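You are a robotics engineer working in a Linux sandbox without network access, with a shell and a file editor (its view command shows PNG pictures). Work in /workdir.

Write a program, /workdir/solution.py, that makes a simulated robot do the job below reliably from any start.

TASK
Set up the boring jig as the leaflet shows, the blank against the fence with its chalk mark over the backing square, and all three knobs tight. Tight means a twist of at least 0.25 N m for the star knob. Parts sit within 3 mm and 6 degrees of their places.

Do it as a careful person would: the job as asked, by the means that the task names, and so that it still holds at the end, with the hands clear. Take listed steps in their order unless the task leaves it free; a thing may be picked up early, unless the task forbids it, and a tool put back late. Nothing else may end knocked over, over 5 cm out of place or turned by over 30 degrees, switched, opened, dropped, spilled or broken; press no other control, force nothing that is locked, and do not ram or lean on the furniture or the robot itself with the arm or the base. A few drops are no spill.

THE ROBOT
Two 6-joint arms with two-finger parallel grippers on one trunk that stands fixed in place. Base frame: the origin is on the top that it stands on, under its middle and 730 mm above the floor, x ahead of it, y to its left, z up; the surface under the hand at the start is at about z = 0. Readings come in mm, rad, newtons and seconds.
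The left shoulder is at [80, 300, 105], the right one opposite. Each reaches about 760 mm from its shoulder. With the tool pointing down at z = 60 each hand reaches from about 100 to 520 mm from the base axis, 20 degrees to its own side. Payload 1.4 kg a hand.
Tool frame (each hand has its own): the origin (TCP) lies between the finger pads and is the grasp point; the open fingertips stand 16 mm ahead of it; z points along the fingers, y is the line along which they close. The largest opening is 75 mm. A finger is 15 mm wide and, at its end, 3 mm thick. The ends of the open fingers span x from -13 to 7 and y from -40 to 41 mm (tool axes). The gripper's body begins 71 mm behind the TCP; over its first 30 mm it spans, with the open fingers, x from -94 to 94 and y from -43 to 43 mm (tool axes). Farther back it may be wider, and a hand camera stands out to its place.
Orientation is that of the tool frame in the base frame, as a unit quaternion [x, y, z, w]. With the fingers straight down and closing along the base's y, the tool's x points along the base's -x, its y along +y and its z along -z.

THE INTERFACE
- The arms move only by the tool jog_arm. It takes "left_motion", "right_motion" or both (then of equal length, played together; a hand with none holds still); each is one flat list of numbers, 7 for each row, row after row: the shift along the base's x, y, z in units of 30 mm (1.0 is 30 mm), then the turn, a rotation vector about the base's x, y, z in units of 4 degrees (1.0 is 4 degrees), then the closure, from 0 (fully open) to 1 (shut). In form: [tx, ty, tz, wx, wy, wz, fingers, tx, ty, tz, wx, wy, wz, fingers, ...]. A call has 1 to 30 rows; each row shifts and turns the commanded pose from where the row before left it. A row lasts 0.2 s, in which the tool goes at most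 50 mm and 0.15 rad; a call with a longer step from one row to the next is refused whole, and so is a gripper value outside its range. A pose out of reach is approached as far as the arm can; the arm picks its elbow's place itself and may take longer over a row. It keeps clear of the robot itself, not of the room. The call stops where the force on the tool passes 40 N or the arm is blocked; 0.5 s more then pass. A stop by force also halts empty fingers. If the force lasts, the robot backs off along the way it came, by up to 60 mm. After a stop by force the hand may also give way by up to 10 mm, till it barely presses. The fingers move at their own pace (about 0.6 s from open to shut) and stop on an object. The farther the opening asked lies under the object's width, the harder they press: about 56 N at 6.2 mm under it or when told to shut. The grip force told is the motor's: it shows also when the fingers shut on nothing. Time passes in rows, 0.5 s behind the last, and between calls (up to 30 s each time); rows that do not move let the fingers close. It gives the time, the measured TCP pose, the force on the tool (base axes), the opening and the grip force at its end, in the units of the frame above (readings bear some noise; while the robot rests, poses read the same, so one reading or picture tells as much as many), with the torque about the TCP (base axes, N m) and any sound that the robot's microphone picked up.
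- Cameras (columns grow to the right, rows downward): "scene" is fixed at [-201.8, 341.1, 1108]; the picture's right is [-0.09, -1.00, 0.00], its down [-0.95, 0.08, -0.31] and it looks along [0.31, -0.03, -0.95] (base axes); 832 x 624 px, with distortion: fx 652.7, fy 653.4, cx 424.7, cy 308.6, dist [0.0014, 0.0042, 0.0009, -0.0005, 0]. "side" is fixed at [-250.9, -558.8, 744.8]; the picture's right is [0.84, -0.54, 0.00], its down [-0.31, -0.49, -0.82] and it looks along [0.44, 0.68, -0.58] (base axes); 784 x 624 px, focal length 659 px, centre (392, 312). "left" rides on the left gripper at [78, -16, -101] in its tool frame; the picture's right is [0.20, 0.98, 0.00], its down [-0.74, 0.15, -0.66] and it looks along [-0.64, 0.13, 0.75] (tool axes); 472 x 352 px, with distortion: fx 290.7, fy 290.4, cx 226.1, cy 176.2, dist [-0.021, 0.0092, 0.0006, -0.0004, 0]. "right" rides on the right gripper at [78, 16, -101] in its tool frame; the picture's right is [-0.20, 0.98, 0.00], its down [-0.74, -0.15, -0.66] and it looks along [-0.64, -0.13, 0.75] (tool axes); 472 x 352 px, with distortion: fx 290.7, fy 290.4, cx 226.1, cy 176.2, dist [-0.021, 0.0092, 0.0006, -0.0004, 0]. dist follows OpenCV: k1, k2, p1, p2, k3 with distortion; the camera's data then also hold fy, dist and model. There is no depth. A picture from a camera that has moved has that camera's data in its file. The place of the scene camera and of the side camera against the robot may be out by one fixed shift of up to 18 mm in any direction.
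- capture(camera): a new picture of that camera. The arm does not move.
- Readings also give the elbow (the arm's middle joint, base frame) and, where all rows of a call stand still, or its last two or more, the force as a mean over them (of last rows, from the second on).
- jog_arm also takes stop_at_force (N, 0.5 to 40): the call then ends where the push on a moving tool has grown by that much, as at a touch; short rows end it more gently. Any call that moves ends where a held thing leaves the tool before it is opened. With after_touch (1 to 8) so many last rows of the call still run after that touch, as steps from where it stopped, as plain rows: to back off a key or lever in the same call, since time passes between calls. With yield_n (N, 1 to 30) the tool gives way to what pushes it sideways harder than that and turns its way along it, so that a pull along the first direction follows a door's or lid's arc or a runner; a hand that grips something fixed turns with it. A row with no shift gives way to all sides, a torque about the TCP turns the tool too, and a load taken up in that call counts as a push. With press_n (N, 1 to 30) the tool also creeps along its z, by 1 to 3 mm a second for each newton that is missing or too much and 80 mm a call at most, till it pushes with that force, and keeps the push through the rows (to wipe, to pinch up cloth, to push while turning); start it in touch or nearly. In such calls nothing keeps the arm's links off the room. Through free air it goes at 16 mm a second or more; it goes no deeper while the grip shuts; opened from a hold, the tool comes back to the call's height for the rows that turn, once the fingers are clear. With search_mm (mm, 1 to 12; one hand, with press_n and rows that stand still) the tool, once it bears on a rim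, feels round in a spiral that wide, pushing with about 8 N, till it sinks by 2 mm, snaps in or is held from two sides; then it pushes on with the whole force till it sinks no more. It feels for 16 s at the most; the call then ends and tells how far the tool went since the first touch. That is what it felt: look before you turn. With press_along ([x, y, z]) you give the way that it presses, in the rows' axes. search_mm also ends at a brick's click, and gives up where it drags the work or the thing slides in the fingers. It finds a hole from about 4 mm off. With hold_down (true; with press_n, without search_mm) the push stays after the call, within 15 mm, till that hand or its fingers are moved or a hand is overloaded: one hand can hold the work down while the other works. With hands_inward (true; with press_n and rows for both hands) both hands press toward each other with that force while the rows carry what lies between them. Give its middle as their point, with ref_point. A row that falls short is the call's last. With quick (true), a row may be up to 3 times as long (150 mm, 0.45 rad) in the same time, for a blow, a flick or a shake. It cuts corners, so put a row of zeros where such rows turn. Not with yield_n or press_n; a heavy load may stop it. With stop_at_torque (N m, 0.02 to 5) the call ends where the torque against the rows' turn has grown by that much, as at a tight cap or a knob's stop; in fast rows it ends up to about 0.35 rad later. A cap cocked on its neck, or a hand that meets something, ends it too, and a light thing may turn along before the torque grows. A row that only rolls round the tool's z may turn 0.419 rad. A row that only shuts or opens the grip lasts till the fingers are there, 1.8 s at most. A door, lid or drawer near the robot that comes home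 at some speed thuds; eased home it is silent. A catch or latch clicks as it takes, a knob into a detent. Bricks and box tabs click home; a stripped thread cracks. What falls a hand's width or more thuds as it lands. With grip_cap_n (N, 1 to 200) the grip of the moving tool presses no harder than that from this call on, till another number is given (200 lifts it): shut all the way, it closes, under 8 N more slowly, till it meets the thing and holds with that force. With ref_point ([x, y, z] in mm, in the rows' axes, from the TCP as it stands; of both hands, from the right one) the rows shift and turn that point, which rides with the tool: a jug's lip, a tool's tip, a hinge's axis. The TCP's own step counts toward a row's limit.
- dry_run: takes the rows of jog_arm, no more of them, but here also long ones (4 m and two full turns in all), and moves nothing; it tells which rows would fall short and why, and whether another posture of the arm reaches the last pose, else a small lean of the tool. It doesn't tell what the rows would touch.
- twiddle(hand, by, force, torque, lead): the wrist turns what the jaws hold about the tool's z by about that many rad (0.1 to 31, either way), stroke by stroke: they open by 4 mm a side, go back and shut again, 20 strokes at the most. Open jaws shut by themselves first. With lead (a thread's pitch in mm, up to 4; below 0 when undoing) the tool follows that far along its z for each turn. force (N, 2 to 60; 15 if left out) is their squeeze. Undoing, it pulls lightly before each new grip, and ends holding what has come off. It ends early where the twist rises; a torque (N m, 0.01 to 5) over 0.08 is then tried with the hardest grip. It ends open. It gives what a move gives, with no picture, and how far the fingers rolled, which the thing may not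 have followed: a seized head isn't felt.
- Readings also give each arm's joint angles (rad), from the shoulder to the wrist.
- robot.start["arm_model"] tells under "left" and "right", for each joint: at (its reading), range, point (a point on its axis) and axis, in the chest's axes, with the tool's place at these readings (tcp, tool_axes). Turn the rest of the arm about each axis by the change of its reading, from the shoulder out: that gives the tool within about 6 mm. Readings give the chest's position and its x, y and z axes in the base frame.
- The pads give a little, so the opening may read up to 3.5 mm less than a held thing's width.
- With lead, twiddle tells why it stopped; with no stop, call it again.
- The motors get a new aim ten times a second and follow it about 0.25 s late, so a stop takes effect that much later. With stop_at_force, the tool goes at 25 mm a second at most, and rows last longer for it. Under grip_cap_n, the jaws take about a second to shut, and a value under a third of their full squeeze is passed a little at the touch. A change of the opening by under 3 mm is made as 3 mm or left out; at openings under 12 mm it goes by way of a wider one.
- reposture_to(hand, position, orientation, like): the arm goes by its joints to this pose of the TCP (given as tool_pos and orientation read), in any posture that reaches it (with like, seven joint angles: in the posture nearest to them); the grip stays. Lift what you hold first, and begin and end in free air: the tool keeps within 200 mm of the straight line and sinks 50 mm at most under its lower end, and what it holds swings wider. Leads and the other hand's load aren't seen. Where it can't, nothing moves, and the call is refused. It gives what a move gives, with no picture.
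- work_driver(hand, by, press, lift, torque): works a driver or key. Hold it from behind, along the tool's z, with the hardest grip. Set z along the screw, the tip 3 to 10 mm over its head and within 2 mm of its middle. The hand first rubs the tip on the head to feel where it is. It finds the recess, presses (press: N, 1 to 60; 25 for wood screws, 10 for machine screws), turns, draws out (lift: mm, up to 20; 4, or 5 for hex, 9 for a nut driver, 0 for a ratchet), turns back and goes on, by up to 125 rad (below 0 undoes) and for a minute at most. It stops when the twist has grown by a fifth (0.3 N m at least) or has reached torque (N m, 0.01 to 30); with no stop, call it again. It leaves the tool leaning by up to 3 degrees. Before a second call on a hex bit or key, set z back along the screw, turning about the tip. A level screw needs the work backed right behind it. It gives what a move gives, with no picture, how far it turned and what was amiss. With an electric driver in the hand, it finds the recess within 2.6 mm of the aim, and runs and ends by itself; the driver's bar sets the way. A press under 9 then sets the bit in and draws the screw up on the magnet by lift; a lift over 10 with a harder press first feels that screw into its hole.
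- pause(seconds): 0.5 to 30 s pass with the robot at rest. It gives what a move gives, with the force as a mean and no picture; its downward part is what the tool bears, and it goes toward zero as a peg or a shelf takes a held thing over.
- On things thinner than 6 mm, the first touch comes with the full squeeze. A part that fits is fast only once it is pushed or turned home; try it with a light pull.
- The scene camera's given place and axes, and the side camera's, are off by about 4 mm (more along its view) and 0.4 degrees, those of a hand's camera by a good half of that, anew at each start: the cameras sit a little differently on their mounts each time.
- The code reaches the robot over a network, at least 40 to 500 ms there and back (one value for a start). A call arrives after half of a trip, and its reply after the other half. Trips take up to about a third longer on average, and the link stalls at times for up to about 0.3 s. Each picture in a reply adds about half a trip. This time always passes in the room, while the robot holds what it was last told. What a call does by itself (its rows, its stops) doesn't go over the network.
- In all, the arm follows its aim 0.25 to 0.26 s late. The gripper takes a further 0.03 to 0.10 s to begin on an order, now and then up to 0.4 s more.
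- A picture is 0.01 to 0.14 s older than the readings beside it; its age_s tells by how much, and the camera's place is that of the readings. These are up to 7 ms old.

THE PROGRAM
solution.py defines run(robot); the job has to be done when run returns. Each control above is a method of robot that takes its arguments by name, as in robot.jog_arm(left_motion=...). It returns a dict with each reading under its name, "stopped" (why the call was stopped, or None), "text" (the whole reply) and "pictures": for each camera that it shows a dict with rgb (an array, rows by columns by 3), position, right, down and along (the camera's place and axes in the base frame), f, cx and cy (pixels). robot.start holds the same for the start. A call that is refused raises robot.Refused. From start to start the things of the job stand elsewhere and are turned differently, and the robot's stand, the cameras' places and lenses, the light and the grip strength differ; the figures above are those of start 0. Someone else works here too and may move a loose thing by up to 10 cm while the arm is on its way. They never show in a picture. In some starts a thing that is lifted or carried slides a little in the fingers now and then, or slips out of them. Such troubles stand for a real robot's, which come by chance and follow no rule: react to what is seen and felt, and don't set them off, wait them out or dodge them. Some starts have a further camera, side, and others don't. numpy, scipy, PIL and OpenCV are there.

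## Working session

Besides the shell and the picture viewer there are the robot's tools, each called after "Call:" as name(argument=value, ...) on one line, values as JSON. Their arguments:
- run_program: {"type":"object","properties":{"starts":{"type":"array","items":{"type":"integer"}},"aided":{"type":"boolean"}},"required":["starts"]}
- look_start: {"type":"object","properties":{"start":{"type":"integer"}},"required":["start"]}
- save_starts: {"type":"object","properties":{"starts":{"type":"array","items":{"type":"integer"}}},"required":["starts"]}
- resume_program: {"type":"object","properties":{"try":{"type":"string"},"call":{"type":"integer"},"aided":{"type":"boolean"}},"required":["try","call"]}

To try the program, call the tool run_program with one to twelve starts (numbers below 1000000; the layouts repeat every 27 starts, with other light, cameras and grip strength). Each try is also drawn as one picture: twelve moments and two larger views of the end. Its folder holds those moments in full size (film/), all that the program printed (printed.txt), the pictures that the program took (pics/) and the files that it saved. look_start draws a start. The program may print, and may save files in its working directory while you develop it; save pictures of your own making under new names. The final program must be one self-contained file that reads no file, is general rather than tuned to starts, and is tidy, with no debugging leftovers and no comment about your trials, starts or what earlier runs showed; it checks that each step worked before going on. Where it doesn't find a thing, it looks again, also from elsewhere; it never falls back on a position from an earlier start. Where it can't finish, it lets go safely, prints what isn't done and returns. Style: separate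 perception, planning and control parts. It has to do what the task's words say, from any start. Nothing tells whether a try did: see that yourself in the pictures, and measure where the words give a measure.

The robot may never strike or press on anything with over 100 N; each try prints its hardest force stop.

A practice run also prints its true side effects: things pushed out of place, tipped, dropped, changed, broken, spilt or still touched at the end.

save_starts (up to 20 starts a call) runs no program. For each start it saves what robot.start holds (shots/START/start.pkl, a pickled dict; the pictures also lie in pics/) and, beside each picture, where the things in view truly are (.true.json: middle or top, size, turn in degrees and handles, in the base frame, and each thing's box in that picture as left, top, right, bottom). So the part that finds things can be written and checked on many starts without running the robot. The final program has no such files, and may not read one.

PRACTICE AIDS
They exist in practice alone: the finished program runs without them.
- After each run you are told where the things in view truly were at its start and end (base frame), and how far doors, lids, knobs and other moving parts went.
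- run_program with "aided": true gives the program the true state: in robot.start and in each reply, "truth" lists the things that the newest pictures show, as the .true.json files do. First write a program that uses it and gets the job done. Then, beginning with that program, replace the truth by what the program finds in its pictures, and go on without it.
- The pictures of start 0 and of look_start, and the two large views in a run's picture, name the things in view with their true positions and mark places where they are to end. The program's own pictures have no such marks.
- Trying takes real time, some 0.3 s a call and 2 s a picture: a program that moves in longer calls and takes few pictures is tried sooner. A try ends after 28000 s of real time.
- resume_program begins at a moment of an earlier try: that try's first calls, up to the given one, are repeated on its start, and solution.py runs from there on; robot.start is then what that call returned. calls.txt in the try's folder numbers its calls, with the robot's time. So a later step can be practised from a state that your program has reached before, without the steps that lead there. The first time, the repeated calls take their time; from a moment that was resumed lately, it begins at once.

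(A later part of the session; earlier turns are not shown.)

```bash
cd /workdir && cat src/1_geometry.py src/2_robot.py src/3_things.py
```

```text
# ======================================================================================
# Geometry
# ======================================================================================

DEG = np.pi / 180
UP = np.array([0., 0., 1.])


def rot_x(angle):
    c, s = np.cos(angle), np.sin(angle)
    return np.array([[1, 0, 0], [0, c, -s], [0, s, c]])


def rot_y(angle):
    c, s = np.cos(angle), np.sin(angle)
    return np.array([[c, 0, s], [0, 1, 0], [-s, 0, c]])


def rot_z(angle):
    c, s = np.cos(angle), np.sin(angle)
    return np.array([[c, -s, 0], [s, c, 0], [0, 0, 1]])


def turn(vector):
    """The rotation matrix of a rotation vector."""
    return Rotation.from_rotvec(vector).as_matrix()


def turn_of(R):
    """The rotation vector of a rotation matrix."""
    return Rotation.from_matrix(R).as_rotvec()


def pose(R=None, at=(0, 0, 0)):
    T = np.eye(4)
    if R is not None:
        T[:3, :3] = R
    T[:3, 3] = at
    return T


def inverse(T):
    return pose(T[:3, :3].T, -T[:3, :3].T @ T[:3, 3])


def apply(T, points):
    return np.asarray(points) @ T[:3, :3].T + T[:3, 3]


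def shifted(T, shift):
    return pose(T[:3, :3], T[:3, 3] + shift)


def nudged(T, step):
    """T turned about its own origin by step[:3], then shifted by step[3:], both in the outer axes."""
    return pose(turn(step[:3]) @ T[:3, :3], T[:3, 3] + step[3:])


def difference(T, origin):
    """The step that nudges origin into T."""
    return np.r_[turn_of(T[:3, :3] @ origin[:3, :3].T), T[:3, 3] - origin[:3, 3]]


def distance(A, B):
    return np.linalg.norm(A[:3, 3] - B[:3, 3])


def unit(vector):
    return vector / (np.linalg.norm(vector, axis=-1, keepdims=True) + 1e-12)


def angle_between(a, b):
    return np.arccos(np.clip(unit(a) @ unit(b), -1, 1))


def aligning(a, b):
    """The least rotation that takes direction a to direction b."""
    return turn(unit(np.cross(a, b)) * angle_between(a, b))


def rectangle(length, width, at=(0, 0)):
    return np.array([(-1, -1), (1, -1), (1, 1), (-1, 1)]) * (length / 2, width / 2) + at


def circle(radius, at=(0, 0), sides=24):
    angles = np.arange(sides) * 2 * np.pi / sides
    return np.c_[np.cos(angles), np.sin(angles)] * radius + at


def raised(outline, z):
    return np.c_[outline, np.full(len(outline), z)]


class Solid:
    """A convex body, kept as its corners and the planes of its faces."""

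    def __init__(self, corners, planes=None):
        self.corners = np.asarray(corners, float)
        if planes is None:
            planes = np.unique(ConvexHull(self.corners).equations.round(5), axis=0)
        self.planes = planes
        self.low, self.high = self.corners.min(0), self.corners.max(0)

    @classmethod
    def prism(cls, outline, bottom, top):
        return cls(np.vstack([raised(outline, bottom), raised(outline, top)]))

    @classmethod
    def box(cls, xs, ys, zs):
        return cls(list(itertools.product(xs, ys, zs)))

    def moved(self, T):
        normals = self.planes[:, :3] @ T[:3, :3].T
        return Solid(apply(T, self.corners), np.c_[normals, self.planes[:, 3] - normals @ T[:3, 3]])

    def gap(self, points):
        """A lower bound of each point's distance from the body; negative inside."""
        return (points @ self.planes[:, :3].T + self.planes[:, 3]).max(-1)

    def hides(self, eye, points, skin=0.4):
        """Whether the sight line from the eye to each point passes through the body, less a thin skin."""
        start = self.planes[:, :3] @ eye + self.planes[:, 3] + skin
        rate = (points - eye) @ self.planes[:, :3].T
        crossing = -start / np.where(np.abs(rate) < 1e-9, 1e-9, rate)
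        enter = np.where(rate < 0, crossing, 0).max(1)
        leave = np.where(rate >= 0, crossing, 1).min(1)
        return np.maximum(enter, 0) < np.minimum(leave, 1)

    def surface(self, spacing):
        """Points spread over the body's faces."""
        points = []
        for a, b, c in self.corners[ConvexHull(self.corners).simplices]:
            n = int(max(np.linalg.norm([b - a, c - a, c - b], axis=1)) / spacing * 2) + 1
            i, j = np.triu_indices(n + 1)
            points.append(a + np.outer(i, b - a) / n + np.outer(n - j, c - a) / n)
        points = np.vstack(points)
        keep = np.unique(np.round(points / spacing), axis=0, return_index=True)[1]
        return np.vstack([self.corners, points[keep]])
# ======================================================================================
# Models: the robot
# ======================================================================================

SIDES = {"left": 1, "right": -1}
JOINT_LOW = np.array([-2.583, -1.535, 0.035, -1.535, 0.035, -2.059])
JOINT_HIGH = np.array([3.019, 2.059, 3.054, 1.535, 3.106, 2.059])
UPPER_ARM, FOREARM, WRIST, FLANGE = 264, np.array([-60, 0, 245]), 74, np.array([44, 0, 166.3])
FULL_OPENING = 75.0
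TOOL_DOWN = np.diag([-1., 1., -1.])


def shoulder(sign):
    return np.array([60., 300. * sign, 105.])


def link_frames(q, sign):
    """The frames of an arm's six links and, last, of its tool."""
    steps = (pose(rot_z(-sign * q[0]), shoulder(sign)), pose(rot_y(q[1]), (20, 0, 0)),
             pose(rot_y(q[2]), (0, 0, UPPER_ARM)), pose(rot_y(q[3]), FOREARM),
             pose(rot_x(-sign * (q[4] - np.pi / 2)), (0, 0, WRIST)), pose(rot_z(-sign * q[5])),
             pose(at=FLANGE))
    return list(itertools.accumulate(steps, np.matmul))


def position_slopes(q, sign):
    """How the tool's position changes with each joint angle, as a 3 x 6 matrix."""
    at = link_frames(q, sign)[6][:3, 3]
    return np.array([(link_frames(q + 1e-5 * step, sign)[6][:3, 3] - at) / 1e-5 for step in np.eye(6)]).T


def solve_joints(T, sign):
    """The joint angles that put the tool at T with the elbow up, or None."""
    R = T[:3, :3]
    wrist = T[:3, 3] - R @ FLANGE - shoulder(sign)
    swing = np.arctan2(wrist[1], wrist[0])
    local = rot_z(-swing) @ R
    pitch = np.arctan2(local[0, 2], local[2, 2]) % (2 * np.pi)
    lean = -np.arcsin(np.clip(local[1, 2], -1, 1))
    rest = rot_x(-lean) @ rot_y(-pitch) @ local
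    out = np.hypot(wrist[0], wrist[1]) - 20 - WRIST * np.sin(pitch)
    height = wrist[2] - WRIST * np.cos(pitch)
    forearm = np.hypot(FOREARM[0], FOREARM[2])
    cosine = (out ** 2 + height ** 2 - UPPER_ARM ** 2 - forearm ** 2) / (2 * UPPER_ARM * forearm)
    if abs(cosine) >= 1:
        return None
    bend = np.arccos(cosine)
    lift = np.arctan2(out, height) - np.arctan2(forearm * np.sin(bend), UPPER_ARM + forearm * cosine)
    elbow = bend + np.arctan2(-FOREARM[0], FOREARM[2])
    roll = np.arctan2(rest[1, 0], rest[0, 0])
    return np.array([-sign * swing, lift, elbow, pitch - lift - elbow, np.pi / 2 - sign * lean, -sign * roll])


def joint_room(q):
    """How far the joints are from their nearest limit."""
    return -1. if q is None else min((q - JOINT_LOW).min(), (JOINT_HIGH - q).min())


def finger_section(z, back, thick_front, thick_back):
    return [(7, 0, z), (7, thick_front, z), (back, 0, z), (back, thick_back, z)]


FINGER_SECTIONS = (finger_section(16.4, -5.6, 2.7, 2.2), finger_section(-11.2, -28.5, 7.5, 3.5),
                   finger_section(-50.7, -63, 24, 8), finger_section(-72, -85, 24, 10))
FINGER_PIECES = {
    side: [Solid(np.array(a + b) * (1, side, 1)) for a, b in zip(FINGER_SECTIONS, FINGER_SECTIONS[1:])]
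    for side in (1, -1)}
FINGER_POINTS = np.vstack([piece.surface(step) for piece, step in zip(FINGER_PIECES[1], (4, 7, 12))])
PALM = Solid.box((-94, 9), (-62, 62), (-101, -66))
PALM_POINTS = PALM.surface(20)


def finger_solids(opening):
    return [piece.moved(pose(at=(0, side * opening / 2, 0))) for side in (1, -1) for piece in FINGER_PIECES[side]]


def finger_points(opening):
    points = FINGER_POINTS + (0, opening / 2, 0)
    return np.vstack([points, points * (1, -1, 1)])


def balls(a, b, radius):
    count = int(np.linalg.norm(np.subtract(b, a)) / (0.7 * radius)) + 2
    return np.c_[np.linspace(a, b, count), np.full(count, radius)]


def link_balls(sign):
    """Balls (x, y, z, radius) that cover the links and the hand's camera, by the index of their frame."""
    camera = (88, -16 * sign, -120)
    return {1: balls((0, 0, 60), (0, 0, UPPER_ARM), 42),
            2: np.vstack([balls((0, 0, 0), (-60, 0, 50), 55), balls((-60, 0, 70), FOREARM, 42)]),
            3: balls((0, 0, 40), (-55, 0, 70), 48),
            6: np.vstack([balls((-44, 0, -166), (-44, 0, -115), 40), balls(camera, camera, 26),
                          balls(camera, (-20, 0, -130), 14)])}


LINK_BALLS = {sign: link_balls(sign) for sign in SIDES.values()}


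def arm_balls(frames, sign):
    """The balls of an arm whose links lie at the given frames."""
    return np.vstack([np.c_[apply(frames[i], b[:, :3]), b[:, 3]] for i, b in LINK_BALLS[sign].items()])


MAST = [Solid.prism(circle(53, sides=12), 0, 60), Solid.prism(circle(42, sides=12), 60, 115),
        Solid(np.vstack([raised(circle(26, (-5, 0), 8), 115), raised(circle(26, (-162, 0), 8), 556)])),
        Solid.prism(circle(26, (-162, 0), 8), 556, 700), Solid.box((-165, -85), (-68, 68), (640, 735))]
STAND = MAST + [solid for sign in SIDES.values() for solid in (
    Solid.prism(circle(45, shoulder(sign)[:2], 12), 0, 150), Solid.prism(rectangle(76, 204, shoulder(sign)[:2]), 0, 8))]
# About here the robot's own guard stops a hand that nears the foot of an arm.
GUARDED = [solid for sign in SIDES.values() for solid in (
    Solid.prism(circle(55, shoulder(sign)[:2], 12), 0, 150), Solid.prism(rectangle(76, 224, shoulder(sign)[:2]), 0, 60))]
# ======================================================================================
# Models: the jig and its parts
# ======================================================================================

def line_edges(a, b, spacing=1.5):
    """Samples (point, direction) along a straight edge."""
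    a, b = np.asarray(a, float), np.asarray(b, float)
    count = max(1, round(np.linalg.norm(b - a) / spacing))
    along = (np.arange(count)[:, None] + 0.5) / count
    return np.hstack([a + along * (b - a), np.tile(unit(b - a), (count, 1))])


def loop_edges(outline, z):
    points = raised(outline, z)
    return np.vstack([line_edges(a, b) for a, b in zip(points, np.roll(points, -1, 0))])


class Shape:
    """A rigid shape: prisms along z, with marks on them whose edges show in a picture."""

    def __init__(self, prisms, marks=(), solids=None):
        self.prisms = prisms
        self.solids = solids or [Solid.prism(*prism) for prism in prisms]
        rims = [loop_edges(outline, z) for outline, *heights in prisms for z in heights]
        self.fixed_edges = np.vstack(rims + list(marks))
        self.corners = np.vstack([solid.corners for solid in self.solids] or [self.fixed_edges[:, :3]])
        self.radius = np.linalg.norm(self.corners, axis=1).max()

    def edges(self, eye):
        """Edge samples for an eye given in the shape's frame, with the upright edges of its contour."""
        found = [self.fixed_edges]
        for outline, bottom, top in self.prisms:
            sides, sight = np.roll(outline, -1, 0) - outline, eye[:2] - outline
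            facing = sides[:, 1] * sight[:, 0] > sides[:, 0] * sight[:, 1]
            shown = np.ones(4, bool) if len(outline) == 4 else facing != np.roll(facing, 1)
            found += [line_edges((*p, bottom), (*p, top)) for p in outline[shown]]
        return np.vstack(found)


def block(length, width, height, marks=()):
    return Shape([(rectangle(length, width), -height / 2, height / 2)], marks)


def bore(radius, height, at=(0, 0)):
    return [loop_edges(circle(radius, at), z) for z in (-height / 2, height / 2)]


def star_knob():
    angles = np.arange(60) * 6 * DEG
    lobes = np.abs(np.cos(3 * angles)) ** 2.14
    outline = np.c_[np.cos(angles), np.sin(angles)] * (15 + 6 * lobes)[:, None]
    arms = [outline[(np.r_[-3:4, 27:34] + 10 * k) % 60] for k in range(3)]
    hub = (circle(10), -12, 0)
    solids = [Solid.prism(part, 0, 12) for part in arms + [circle(15)]] + [Solid.prism(*hub)]
    return Shape([(outline, 0, 12), hub], bore(4.2, 24) + bore(6.1, 24), solids)


BASE_HEIGHT = 36
POCKET, HEEL_POCKET, CLAMP_STUD = (-30, 10), (35, -69), (35, -35)
FENCE_STUDS = ((-115, 53.4), (115, 53.4))
INNER_HOLES, OUTER_HOLES = ((-70.7, 10), (80.7, 10)), ((-105, 10), (115, 10))
STUD_TOPS = {FENCE_STUDS[0]: 45, FENCE_STUDS[1]: 45, CLAMP_STUD: 43}
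MARK_OFFSET = -35.9
FINGER_NOTCHES = [Solid.box(xs, ys, (-BASE_HEIGHT, top)) for xs, ys, top in (
    ((-150, 150), (-90, 90), -12), ((-150, -43), (-90, 90), 0), ((-17, 150), (-90, 90), 0),
    ((-43, -17), (-90, -33), 0), ((-43, -17), (53, 90), 0))]


def jig_base():
    """The base; its frame lies on its top, with the fence's side toward +y."""
    a, b, c = 25.6, 13, 43
    half = np.array([(-a, -a), (-b, -a), (-b, -c), (b, -c), (b, -a), (a, -a)])
    recesses = [np.vstack([half, -half]) + POCKET, rectangle(37.3, 25.4, HEEL_POCKET)]
    recesses += [circle(5.8, hole) for hole in INNER_HOLES + OUTER_HOLES]
    studs = [(circle(4, stud, 16), 0, top) for stud, top in STUD_TOPS.items()]
    return Shape([(rectangle(300, 180), -BASE_HEIGHT, 0)] + studs, [loop_edges(r, 0) for r in recesses])


@dataclass(eq=False)
class Kind:
    """A kind of thing.

    colour: warmth, tint and lightness (see log_colour), each less that of the bench top.
    folds: how many turns about z leave it looking the same (0 for a round thing).
    rests: its usual resting poses on a flat top, as (rotation, height of its origin).
    """
    name: str
    shape: Shape
    colour: tuple
    folds: int
    rests: list = field(default_factory=list)

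    def __post_init__(self):
        self.rests = [(R, -(self.shape.corners @ R[2]).min()) for R in [np.eye(3)] + self.rests]
        self.points = np.vstack([solid.surface(8) for solid in self.shape.solids if self.shape.radius < 145]
                                or [self.shape.corners])


BASE = Kind("base", jig_base(), (.29, -.09, .12), 1)
SQUARE = Kind("backing square", block(50, 50, 12), (.46, -.06, -.17), 4)
FENCE = Kind("fence", block(280, 40, 30, bore(4.5, 30, (-115, 0)) + bore(4.5, 30, (115, 0))), (.45, -.05, .03), 2)
WASHER = Kind("washer", Shape([(circle(12), -1.5, 1.5)], bore(4.5, 3)), (-.02, .03, -.1), 0)
KNOB = Kind("star knob", star_knob(), (0, .04, -1.15), 6, [rot_x(50 * DEG), rot_x(90 * DEG), rot_x(180 * DEG)])
PIN = Kind("stop pin", Shape([(circle(10), -4, 18), (circle(5), -18, -4)]), (-.8, .1, -.4), 0,
           [rot_x(90 * DEG), rot_x(180 * DEG)])
HEEL = Kind("heel block", block(36, 24, 26), (.21, -.07, .25), 2)
BLANK = Kind("blank", block(130, 46, 22, [loop_edges(circle(r, (MARK_OFFSET, 0), 36), 11) for r in (17.9, 20.1)]),
             (.27, .11, -.55), 1)
BAR = Kind("clamp bar", block(94, 28, 14, bore(4.5, 14)), (.85, .8, -.68), 2)
BOARD = Kind("knob board", block(160, 124, 15), (.23, .01, -.65), 2)
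HOLDER = Kind("pin holder", block(90, 40, 20), (.24, .02, -.5), 2)
LEAFLET = Kind("leaflet", block(420, 300, 2, [loop_edges(rectangle(114, 68, (126, -105)), 1)]), (-.05, .01, .35), 1,
               [rot_x(60 * DEG)])
LEAFLET_FOOT, BOARD_TOP, COLLAR_TOP = 7, 15, 23
# About the base's middle: the walls behind and to the left, and the next workplace with its own leaflet.
SURROUNDS = [Solid.box((470, 770), (-1500, 1500), (0, 1500)), Solid.box((-1000, 1500), (535, 835), (0, 1500)),
             Solid.box((-50, 470), (-1500, -464), (0, 42)), Solid.box((235, 470), (-1500, -585), (0, 280))]


@dataclass(eq=False)
class Thing:
    """A thing in the room. Once it is fitted to the jig, seat is its pose in the base's frame."""
    kind: Kind
    T: np.ndarray
    merit: float = 1.
    seat: np.ndarray = None

    def solids(self):
        return [solid.moved(self.T) for solid in self.kind.shape.solids]


class World:
    """What is known of the bench."""

    def __init__(self):
        self.base = None
        self.things = []
        self.walls = []

    def set_base(self, T):
        if self.base is None:
            self.base = Thing(BASE, T)
            self.things.append(self.base)
            self.walls = [solid.moved(pose(at=(*T[:2, 3], 0))) for solid in SURROUNDS]
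        self.base.T = T
        for thing in self.things:
            if thing.seat is not None:
                thing.T = T @ thing.seat

    def loose(self, kind):
        return [thing for thing in self.things if thing.kind is kind and thing.seat is None]

    def forget(self, thing):
        if thing in self.things:
            self.things.remove(thing)

    def solids(self, *left_out):
        return [solid for thing in self.things if thing not in left_out for solid in thing.solids()]

    def fitted(self):
        """The solids of the parts that are on the jig."""
        return [solid for thing in self.things if thing.seat is not None for solid in thing.solids()]

    def floors(self, point, reach=0):
        """The heights of the flat tops at or near a point, the bench last."""
        tops = [thing.T[2, 3] + (0 if thing is self.base else BOARD_TOP / 2) for thing in self.things
                if thing.kind in (BASE, BOARD)
                and thing.solids()[0].gap(np.r_[point[:2], 8]) < reach]
        return tops + [0.]
```

```bash
cd /workdir && cat src/4_vision.py src/5_search.py src/6_calibration.py
```

```text
# ======================================================================================
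# Perception: pictures and shape fitting
# ======================================================================================

def camera_pose(picture):
    """The camera's pose as the robot reports it."""
    axes = np.array([picture["right"], picture["down"], picture["along"]]).T
    return pose(Rotation.from_matrix(axes).as_matrix(), picture["position"])


class View:
    """A picture with its camera's pose and a mask of what the robot hides in it."""

    def __init__(self, picture, T):
        self.rgb = picture["rgb"]
        self.focal = np.array([picture["f"], picture.get("fy", picture["f"])])
        self.centre = np.array([picture["cx"], picture["cy"]])
        self.lens = picture.get("dist", np.zeros(5))
        self.T = T
        self.tone = cv2.GaussianBlur(np.sqrt(self.rgb.astype(np.float32) / 255), (0, 0), 0.7)
        self.hidden = np.zeros(self.rgb.shape[:2], np.uint8)
        self.bench_colour = np.zeros(3)

    @property
    def eye(self):
        return self.T[:3, 3]

    def depth(self, points):
        return (points - self.eye) @ self.T[:3, 2]

    def scale(self, point):
        """Pixels per mm at a point."""
        return self.focal[0] / max(self.depth(point), 20)

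    def pixels(self, points):
        local = (points - self.eye) @ self.T[:3, :3]
        x, y = np.moveaxis(local[..., :2] / np.maximum(local[..., 2:], 1), -1, 0)
        x, y = np.clip(x, -4, 4), np.clip(y, -4, 4)
        k1, k2, p1, p2 = self.lens[:4]
        r2 = np.minimum(x * x + y * y, 2)
        radial = 1 + k1 * r2 + k2 * r2 * r2
        bent = np.stack([x * radial + 2 * p1 * x * y + p2 * (r2 + 2 * x * x),
                         y * radial + p1 * (r2 + 2 * y * y) + 2 * p2 * x * y], -1)
        return bent * self.focal + self.centre

    def point_at(self, uv, z):
        """The point at height z that shows at pixel uv."""
        aim = np.array(uv, float)
        for _ in range(3):
            ray = self.T[:3, :3] @ np.r_[(aim - self.centre) / self.focal, 1]
            aim += uv - self.pixels(self.eye + 100 * ray)
        return self.eye + ray * (z - self.eye[2]) / min(ray[2], -1e-3)

    def shows(self, uv):
        """Whether the pixels lie in the picture and are not hidden by the robot."""
        rows, columns = self.hidden.shape
        u, v = np.round(uv[..., 0]).astype(int), np.round(uv[..., 1]).astype(int)
        inside = (u >= 2) & (v >= 2) & (u < columns - 2) & (v < rows - 2)
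        return inside & (self.hidden[np.clip(v, 0, rows - 1), np.clip(u, 0, columns - 1)] == 0)

    def paint(self, image, points, grow=0, origin=(0, 0)):
        """Marks the outline of a convex set of points in an image, grown by some pixels."""
        points = points[self.depth(points) > 5]
        if len(points) > 2:
            hull = cv2.convexHull(np.round((self.pixels(points) - origin) * 8).astype(np.int32))
            cv2.fillConvexPoly(image, hull, 1, shift=3)
            if grow >= 1:
                cv2.polylines(image, [hull], True, 1, 2 * round(grow), shift=3)

    def hide_solids(self, solids, margin):
        for solid in solids:
            self.paint(self.hidden, solid.corners, margin * self.scale(solid.corners.mean(0)))

    def hide_balls(self, spheres, margin):
        for *centre, radius in spheres:
            centre = np.array(centre)
            if self.depth(centre) > radius + 20:
                u, v = self.pixels(centre)
                cv2.circle(self.hidden, (round(u), round(v)), round((radius + margin) * self.scale(centre)), 1, -1)


def sample(image, uv):
    uv = uv.astype(np.float32)
    return cv2.remap(image, uv[..., 0], uv[..., 1], cv2.INTER_LINEAR, borderMode=cv2.BORDER_REPLICATE)


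def visible_edges(view, shape, T, others=(), spacing=3.0):
    """The shape's edge samples that the view shows: points in the shape, pixels and pixel normals."""
    eye = apply(inverse(T), view.eye)
    edges = shape.edges(eye)
    edges = edges[::max(1, round(spacing / (1.5 * view.scale(T[:3, 3]))))]
    points = apply(T, edges[:, :3])
    uv = view.pixels(points)
    keep = view.shows(uv) & (view.depth(points) > 20)
    edges, points, uv = edges[keep], points[keep], uv[keep]
    keep = np.ones(len(edges), bool)
    for solid in shape.solids:
        keep &= ~solid.hides(eye, edges[:, :3])
    for solid in others:
        keep &= ~solid.hides(view.eye, points)
    edges, points, uv = edges[keep], points[keep], uv[keep]
    along = unit(view.pixels(points + 0.2 * edges[:, 3:] @ T[:3, :3].T) - uv)
    return edges[:, :3], uv, np.c_[along[:, 1], -along[:, 0]]


def nearest_edges(view, uv, normals, reach):
    """For each sample: how far along its normal the picture's likeliest edge lies, and its contrast."""
    offsets = np.arange(-reach - 1, reach + 1.01, 0.5)
    line = uv[:, None] + offsets[:, None] * normals[:, None]
    across = np.c_[-normals[:, 1], normals[:, 0]][:, None]
    profile = sum(sample(view.tone, line + side * across) for side in (-1.2, 0, 1.2)) / 3
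    slope = np.linalg.norm(profile[:, 2:] - profile[:, :-2], axis=2)
    inner, offsets = slope[:, 1:-1], offsets[2:-2]
    peaks = (inner >= slope[:, 2:]) & (inner > slope[:, :-2]) & view.shows(line[:, 2:-2])
    merit = peaks * inner * np.exp(-0.5 * (offsets / (0.7 * reach)) ** 2)
    best, rows = merit.argmax(1), np.arange(len(uv))
    before, peak, after = (slope[rows, best + k] for k in range(3))
    fine = 0.25 * (before - after) / np.minimum(before - 2 * peak + after, -1e-6)
    return offsets[best] + np.clip(fine, -0.5, 0.5), np.where(merit.max(1) > 0, peak, 0)


@dataclass
class Fit:
    """A fitted pose, the share of its edges that the pictures bear out, and the pictures' information on it."""
    T: np.ndarray
    support: float = 0.
    count: int = 0
    information: np.ndarray = field(default_factory=lambda: np.zeros((6, 6)))


def belief(turns, shifts, axes=np.eye(3)):
    """The information matrix of a pose known to so many degrees and mm about and along the given axes."""
    frame = np.kron(np.eye(2), axes)
    return frame @ np.diag(np.r_[np.multiply(turns, DEG), shifts] ** -2.) @ frame.T


def fit_shape(views, shape, T, prior, others=(), reaches=(6, 4, 3, 2, 2), expected=None):
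    """Moves the shape from T until its edges lie on those of the pictures; the prior holds it near expected."""
    expected = T if expected is None else expected
    for reach in reaches:
        matches = []
        for view in views:
            points, uv, normals = visible_edges(view, shape, T, others)
            if len(points):
                offsets, contrast = nearest_edges(view, uv, normals, reach)
                trust = contrast ** 2 / (contrast ** 2 + 0.02 ** 2)
                matches.append((view, points, uv + offsets[:, None] * normals, normals, trust))
        if not matches:
            return Fit(T)
        for _ in range(3):
            slopes, misses, weights = [], [], []
            for view, points, targets, normals, trust in matches:
                world = apply(T, points)
                local = (world - view.eye) @ view.T[:3, :3]
                gain = normals * view.focal / local[:, 2:]
                pull = np.c_[gain, -(gain * local[:, :2]).sum(1) / local[:, 2]] @ view.T[:3, :3].T
                miss = ((targets - view.pixels(world)) * normals).sum(1)
                slopes.append(np.hstack([np.cross(world - T[:3, 3], pull), pull]))
                misses.append(miss)
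                weights.append(trust / (1 + (miss / (0.35 * reach)) ** 2) ** 2)
            slopes, misses, weights = np.vstack(slopes), np.concatenate(misses), np.concatenate(weights)
            worth = 4 * weights * min(1, 60 / len(weights))  # neighbouring samples share their errors
            information = slopes.T @ (slopes * worth[:, None])
            pull = slopes.T @ (worth * misses) - prior @ difference(T, expected)
            T = nudged(T, np.linalg.solve(information + prior, pull))
    return Fit(T, weights.mean(), len(weights), information)
# ======================================================================================
# Perception: finding things
# ======================================================================================

def log_colour(tone):
    """Warmth (red over blue), tint (both over green) and lightness of square-root encoded pixels, as logs."""
    red, green, blue = np.moveaxis(np.log(tone ** 2 * 255 + 4), -1, 0)
    return np.stack([red - blue, red + blue - 2 * green, green], -1)


def colour_odds(colours, colour):
    """How well bench-relative colours agree with one colour; shade makes a surface darker and warmer."""
    warmth, tint, light = np.moveaxis(colours - colour, -1, 0)
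    shade = np.maximum(-light, 0)
    spread = (((warmth - 0.12 * shade) / (0.055 + 0.15 * abs(colour[0]) + 0.04 * shade)) ** 2
              + (tint / (0.03 + 0.2 * abs(colour[1]))) ** 2 + (light / np.where(light < 0, 0.4, 0.22)) ** 2)
    return (1 + spread / 8) ** -4


def likeness(colours, kind):
    """From 0 to 1: how sure it is that bench-relative colours belong to the kind."""
    odds = colour_odds(colours, kind.colour)
    bench = 0 if kind is WASHER else colour_odds(colours, (0, 0, 0))
    return odds / (odds + bench + 0.06)


def bench_colour(view, covered):
    """The colour of the bench top where the given solids leave it bare, or None if too little of it shows."""
    grid = np.stack(np.meshgrid(np.arange(0, 500, 8.), np.arange(-800, 800, 8.), [0.]), -1).reshape(-1, 3)
    grid = grid[view.shows(view.pixels(grid)) & (view.depth(grid) > 50)]
    for solid in covered:
        grid = grid[~solid.hides(view.eye, grid, skin=-8)]
    if len(grid) < 150:
        return None
    colours = log_colour(sample(cv2.blur(view.tone, (5, 5)), view.pixels(grid)[:, None])[:, 0])
    middle = np.median(colours, axis=0)
    for width in (0.14, 0.07, 0.04):
        near = np.linalg.norm((colours - middle) * (1, 1, 0.1), axis=1) < width
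        middle = np.median(colours[near], axis=0) if near.any() else middle
    return middle


class Overhead:
    """A part of a picture redrawn on a level plane, where a thing's top keeps its shape wherever it lies."""

    def __init__(self, view, centre, extent, z, cell):
        self.view, self.z, self.cell = view, z, cell
        counts = np.ceil(np.broadcast_to(extent, 2) / cell).astype(int)
        self.corner = np.asarray(centre[:2]) - counts * cell
        xs, ys = (self.corner[k] + cell * np.arange(2 * counts[k] + 1) for k in (0, 1))
        points = np.stack(np.meshgrid(xs, ys, [z]), -1)[:, :, 0]
        uv = view.pixels(points)
        blur = 0.4 * cell * view.scale(np.r_[centre[:2], z])
        self.shown = view.shows(uv) & (view.depth(points) > 20)
        self.tone = sample(cv2.GaussianBlur(view.tone, (0, 0), blur) if blur > 0.6 else view.tone, uv)

    def cells(self, points):
        """Where the sight lines to the points cross the plane, in cells."""
        rays = points - self.view.eye
        crossing = self.view.eye[:2] + rays[:, :2] * (self.z - self.view.eye[2]) / np.minimum(rays[:, 2:], -5)
        return (crossing - self.corner) / self.cell

    def cover(self, solids):
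        """A mask of the cells in which the solids show."""
        mask = np.zeros(self.shown.shape, np.uint8)
        for solid in solids:
            outline = np.round(np.clip(self.cells(solid.corners), -2000, 2000) * 8).astype(np.int32)
            cv2.fillConvexPoly(mask, cv2.convexHull(outline), 1, shift=3)
        return mask

    def features(self, kind, others):
        """Three layers: likeness to the kind's colour, and the direction of edges as a doubled angle."""
        gx, gy = cv2.Sobel(self.tone, -1, 1, 0) / 4, cv2.Sobel(self.tone, -1, 0, 1) / 4
        energy = (gx * gx + gy * gy).sum(2) + 0.04 ** 2
        alike = likeness(log_colour(self.tone) - self.view.bench_colour, kind)
        layers = np.dstack([alike, (gx * gx - gy * gy).sum(2) / energy, 2 * (gx * gy).sum(2) / energy])
        layers[~self.shown] = (0.2, 0, 0)
        layers[cv2.dilate(self.cover(others), np.ones((3, 3), np.uint8)) > 0] = 0
        return cv2.GaussianBlur(layers.astype(np.float32), (0, 0), 0.7)

    def template(self, shape, T):
        """What the shape at T should give in the feature layers, and the cell of the template's corner."""
        spread = self.cells(apply(T, shape.corners))
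        low = np.floor(spread.min(0)).astype(int) - 5
        size = np.ceil(spread.max(0)).astype(int) + 6 - low
        inside = np.zeros(size[::-1], np.uint8)
        for solid in shape.solids:
            outline = np.round((self.cells(apply(T, solid.corners)) - low) * 8).astype(np.int32)
            cv2.fillConvexPoly(inside, cv2.convexHull(outline), 1, shift=3)
        core = cv2.erode(inside, np.ones((3, 3), np.uint8))
        ring = cv2.dilate(inside, np.ones((7, 7), np.uint8)) - inside
        layers = np.zeros((*inside.shape, 3), np.float32)
        layers[..., 0] = core / max(core.sum(), 1) - ring / ring.sum()
        eye = apply(inverse(T), self.view.eye)
        edges = shape.edges(eye)[::max(1, int(self.cell / 1.5))]
        for solid in shape.solids:
            edges = edges[~solid.hides(eye, edges[:, :3])]
        at = self.cells(apply(T, edges[:, :3]))
        dx, dy = unit(self.cells(apply(T, edges[:, :3] + 0.2 * edges[:, 3:])) - at).T
        u, v = np.round(at - low).astype(int).T
        np.add.at(layers[..., 1:], (v, u), np.c_[dy * dy - dx * dx, -2 * dx * dy] / len(edges))
        return layers, low


def search_cell(kind):
    """The cell size of an overhead picture that suits the kind."""
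    length, width = np.sort(np.ptp(kind.shape.corners, axis=0))[:0:-1]
    return float(np.clip(np.sqrt(length * width) / 22, 1.3, 8))


def resting_poses(kind, rest, at, floor=0., yaws=None):
    """The poses of a kind in one of its rests at a place, in steps of yaw that a search can tell apart."""
    R, height = rest
    upright = abs(R[2, 2]) > 0.99
    step = min(1.6 * search_cell(kind) / kind.shape.radius, 20 * DEG)
    if upright and not kind.folds:
        yaws = [0.]
    elif yaws is None:
        span = 2 * np.pi / (kind.folds if upright else 1)
        yaws = np.linspace(0, span, int(span / step) + 1, endpoint=False)
    else:
        yaws = np.linspace(*yaws, int((yaws[1] - yaws[0]) / step) + 2)
    spins = [0.] if upright or kind.folds < 6 else [0., np.pi / kind.folds]
    return [pose(rot_z(yaw) @ R @ rot_z(spin), (*at[:2], floor + height)) for yaw in yaws for spin in spins]


def best_matches(view, kind, poses, radius, count=1, others=()):
    """Slides each of the poses by up to the radius and gives the best (score, pose) pairs, apart from each other."""
    shape, first, cell = kind.shape, poses[0], search_cell(kind)
    top = apply(first, shape.corners)[:, 2].max()
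    z = top if abs(first[2, 2]) > 0.99 and kind is not BASE else first[2, 3]
    slide = np.ceil(np.broadcast_to(radius, 2) / cell).astype(int)
    slant = np.linalg.norm(first[:2, 3] - view.eye[:2]) / max(view.eye[2] - top, 30)
    border = shape.radius + min(1.5 * top * slant, 2 * shape.radius) + 8 * cell
    plane = Overhead(view, first[:3, 3], slide * cell + border, z, cell)
    features = plane.features(kind, others)
    maps = np.zeros((len(poses), *(2 * slide[::-1] + 1)), np.float32)
    for i, T in enumerate(poses):
        if np.abs(plane.cells(apply(T, shape.corners)) - plane.cells(T[None, :3, 3])).max() < border / cell - 7:
            template, low = plane.template(shape, T)
            (u0, v0), (u1, v1) = low - slide, low + slide + template.shape[1::-1]
            if min(u0, v0) >= 0 and u1 <= features.shape[1] and v1 <= features.shape[0]:
                maps[i] = cv2.matchTemplate(features[v0:v1, u0:u1], template, cv2.TM_CCORR)
    which, scores = maps.argmax(0), maps.max(0)
    found = []
    for _ in range(count):
        v, u = np.unravel_index(scores.argmax(), scores.shape)
        found.append((float(scores[v, u]), shifted(poses[which[v, u]], np.r_[((u, v) - slide) * cell, 0])))
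        cv2.circle(scores, (int(u), int(v)), int(0.8 * shape.radius / cell), -1., -1)
    return found


def colour_contrast(view, kind, T, others=()):
    """How much more the shape's area has the kind's colour than its surroundings, and the share of it in view."""
    inside, covered = np.zeros_like(view.hidden), np.zeros_like(view.hidden)
    for solid in kind.shape.solids:
        view.paint(inside, apply(T, solid.corners))
    for solid in others:
        view.paint(covered, solid.corners)
    area = cv2.contourArea(cv2.convexHull(view.pixels(apply(T, kind.shape.corners)).astype(np.float32)))
    width = int(np.clip(np.sqrt(area) / 8, 2, 8))
    ring = cv2.dilate(inside, np.ones((2 * width + 1,) * 2, np.uint8)) > cv2.dilate(inside, np.ones((3, 3), np.uint8))
    open_ = (view.hidden == 0) & (covered == 0)
    inside = (inside > 0) & open_
    if inside.sum() < 10:
        return 0., 0.
    means = [likeness(log_colour(view.tone[part]) - view.bench_colour, kind).sum() / max(part.sum(), 1)
             for part in (inside, ring & open_)]
    return means[0] - 0.7 * means[1], min(inside.sum() / area, 1.)


@dataclass
class Sighting:
    """A thing as one picture shows it; merit runs from 0 (not there) to about 1."""
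    T: np.ndarray
    merit: float
    support: float
    contrast: float
    share: float


def confirm(view, kind, T, prior, others=()):
    """Fits the kind near T and rates how well the picture bears it out."""
    reach = np.clip(2 * search_cell(kind) * view.scale(T[:3, 3]), 3, 8)
    fit = fit_shape([view], kind.shape, T, prior, others, (reach, 0.7 * reach, 2.5, 2, 2))
    contrast, share = colour_contrast(view, kind, fit.T, others)
    merit = fit.support / 0.7 * np.clip(contrast / 0.55, 0, 1.2) * min(1, 0.3 + 1.4 * share)
    return Sighting(fit.T, merit, fit.support, contrast, share)
# ======================================================================================
# Perception: where the hand truly is
# ======================================================================================

FINGER_CORNERS = np.array([(5.8, 0.15, 16.45), (6.65, 2.65, 16.4), (6.85, 7.45, -11.25), (7, 23.75, -50.7),
                           (-5.6, -0.1, 15.35), (-45.3, 1.6, -31)])


def finger_outline(opening, origin):
    """The edges of the open fingers that their camera sees, as a shape about the given point of the tool."""
    marks = []
    for side in (1, -1):
        corners = FINGER_CORNERS * (1, side, 1) + (0, side * opening / 2, 0) - origin
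        for a, b, start, end in ((1, 2, .12, .88), (2, 3, .12, .88), (0, 1, .2, .8), (4, 5, .06, .8), (0, 4, .25, .8)):
            edge = corners[b] - corners[a]
            marks.append(line_edges(corners[a] + start * edge, corners[a] + end * edge, 1))
    return Shape([], marks)


def camera_mount(shots):
    """The camera's true pose in the tool frame, from where the open fingers show in its pictures."""
    mount = shots[0].mount
    fingers = finger_outline(np.mean([shot.opening for shot in shots]), mount[:3, 3])
    views = [View(shot.picture, mount) for shot in shots]
    origin = pose(at=mount[:3, 3])
    fits = [fit_shape(views, fingers, shifted(origin, mount[:3, :2] @ start), belief((.25,) * 3, (2.5,) * 3),
                      reaches=(8, 6, 4, 3, 2.5, 2.5), expected=origin)
            for start in ((0, 0), (3, 0), (-3, 0), (0, 3), (0, -3))]
    best = max(fits, key=lambda fit: fit.support)
    log('mount', best.support, show(inverse(origin) @ best.T))  #DEV
    return origin @ inverse(best.T) @ mount


@dataclass
class Shot:
    """A hand camera's picture with the arm's state at that time."""
    picture: dict
    joints: np.ndarray
    opening: float
    mount: np.ndarray


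class ArmModel:
    """Maps joint readings to the true poses of the links, the tool and its camera.

    Its errors are: joint offsets, sag of four joints under the hand's weight, the tool's turn and shift
    on the wrist, and the shift of the whole arm.
    """
    SPREAD = np.r_[np.full(6, 2.5 * DEG), np.full(4, 0.004), np.full(3, 0.4 * DEG), np.full(3, 3.), np.full(3, 5.)]
    USUAL = np.r_[np.zeros(8), 0.006, 0.006, np.zeros(9)]
    SWING_PLAY = 0.13 * DEG

    def __init__(self, sign):
        self.sign = sign
        self.errors = self.USUAL.copy()
        self.mount = None
        self.calibrated = False

    def bend(self, q, errors):
        """What the true joint angles exceed the readings by."""
        frames = link_frames(q, self.sign)
        weight = apply(frames[5], (10, 0, 80))
        axes = [frames[1][:3, 1], frames[2][:3, 1], frames[3][:3, 1], -self.sign * frames[4][:3, 0]]
        levers = [axis @ np.cross(weight - frame[:3, 3], -UP) for axis, frame in zip(axes, frames[1:5])]
        return errors[:6] + np.r_[0, errors[6:10] * (np.array(levers) - (300, 230, 0, 0)) / 100, 0]

    def frames(self, q, errors=None):
        errors = self.errors if errors is None else errors
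        frames = [shifted(frame, errors[16:]) for frame in link_frames(q + self.bend(q, errors), self.sign)]
        return frames[:6] + [frames[6] @ pose(turn(errors[10:13]), errors[13:16])]

    def tool(self, q):
        return self.frames(q)[6]

    def joints_for(self, T):
        """The readings at which the tool truly is at T, or None if the arm cannot get there."""
        flange = shifted(T @ inverse(pose(turn(self.errors[10:13]), self.errors[13:16])), -self.errors[16:])
        q = solve_joints(flange, self.sign)
        if joint_room(q) < -0.05:
            return None
        q = q - self.bend(q - self.errors[:6], self.errors)
        return q if joint_room(q) > 0.012 else None

    def calibrate(self, sightings, base, freedom):
        """Fits the errors to (joints, camera pose used, fit of the base) and gives the base's pose.

        The base lies level at its known height; freedom tells how well its x, y and yaw are known.
        """
        noise = np.diag(np.r_[np.full(3, 0.13 * DEG), np.full(3, 0.35)] ** 2)
        weights = [np.linalg.cholesky(np.linalg.inv(np.linalg.inv(fit.information + 1e-6 * np.eye(6)) + noise)).T
                   for _, _, fit in sightings]

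        def base_at(x):
            return nudged(base, np.r_[0, 0, x[2], x[0], x[1], 0])

        def misfit(x):
            terms = [(x[3:] - self.USUAL) / self.SPREAD, x[:3] / freedom]
            for (q, used, fit), weight in zip(sightings, weights):
                camera = self.frames(q, x[3:])[6] @ self.mount
                terms.append(weight @ difference(used @ inverse(camera) @ base_at(x[:3]), fit.T))
            return np.concatenate(terms)

        scale = np.r_[freedom, self.SPREAD]
        start = least_squares(misfit, np.r_[np.zeros(3), self.errors], x_scale=scale, max_nfev=6).x
        result = least_squares(misfit, start, x_scale=scale, loss="soft_l1", f_scale=2, max_nfev=10)
        self.errors = result.x[3:]
        log('calibrate', len(sightings), result.cost, np.degrees(self.errors[:6]), self.errors[6:10] * 1000, np.degrees(self.errors[10:13]), self.errors[13:])  #DEV
        return base_at(result.x[:3])
```

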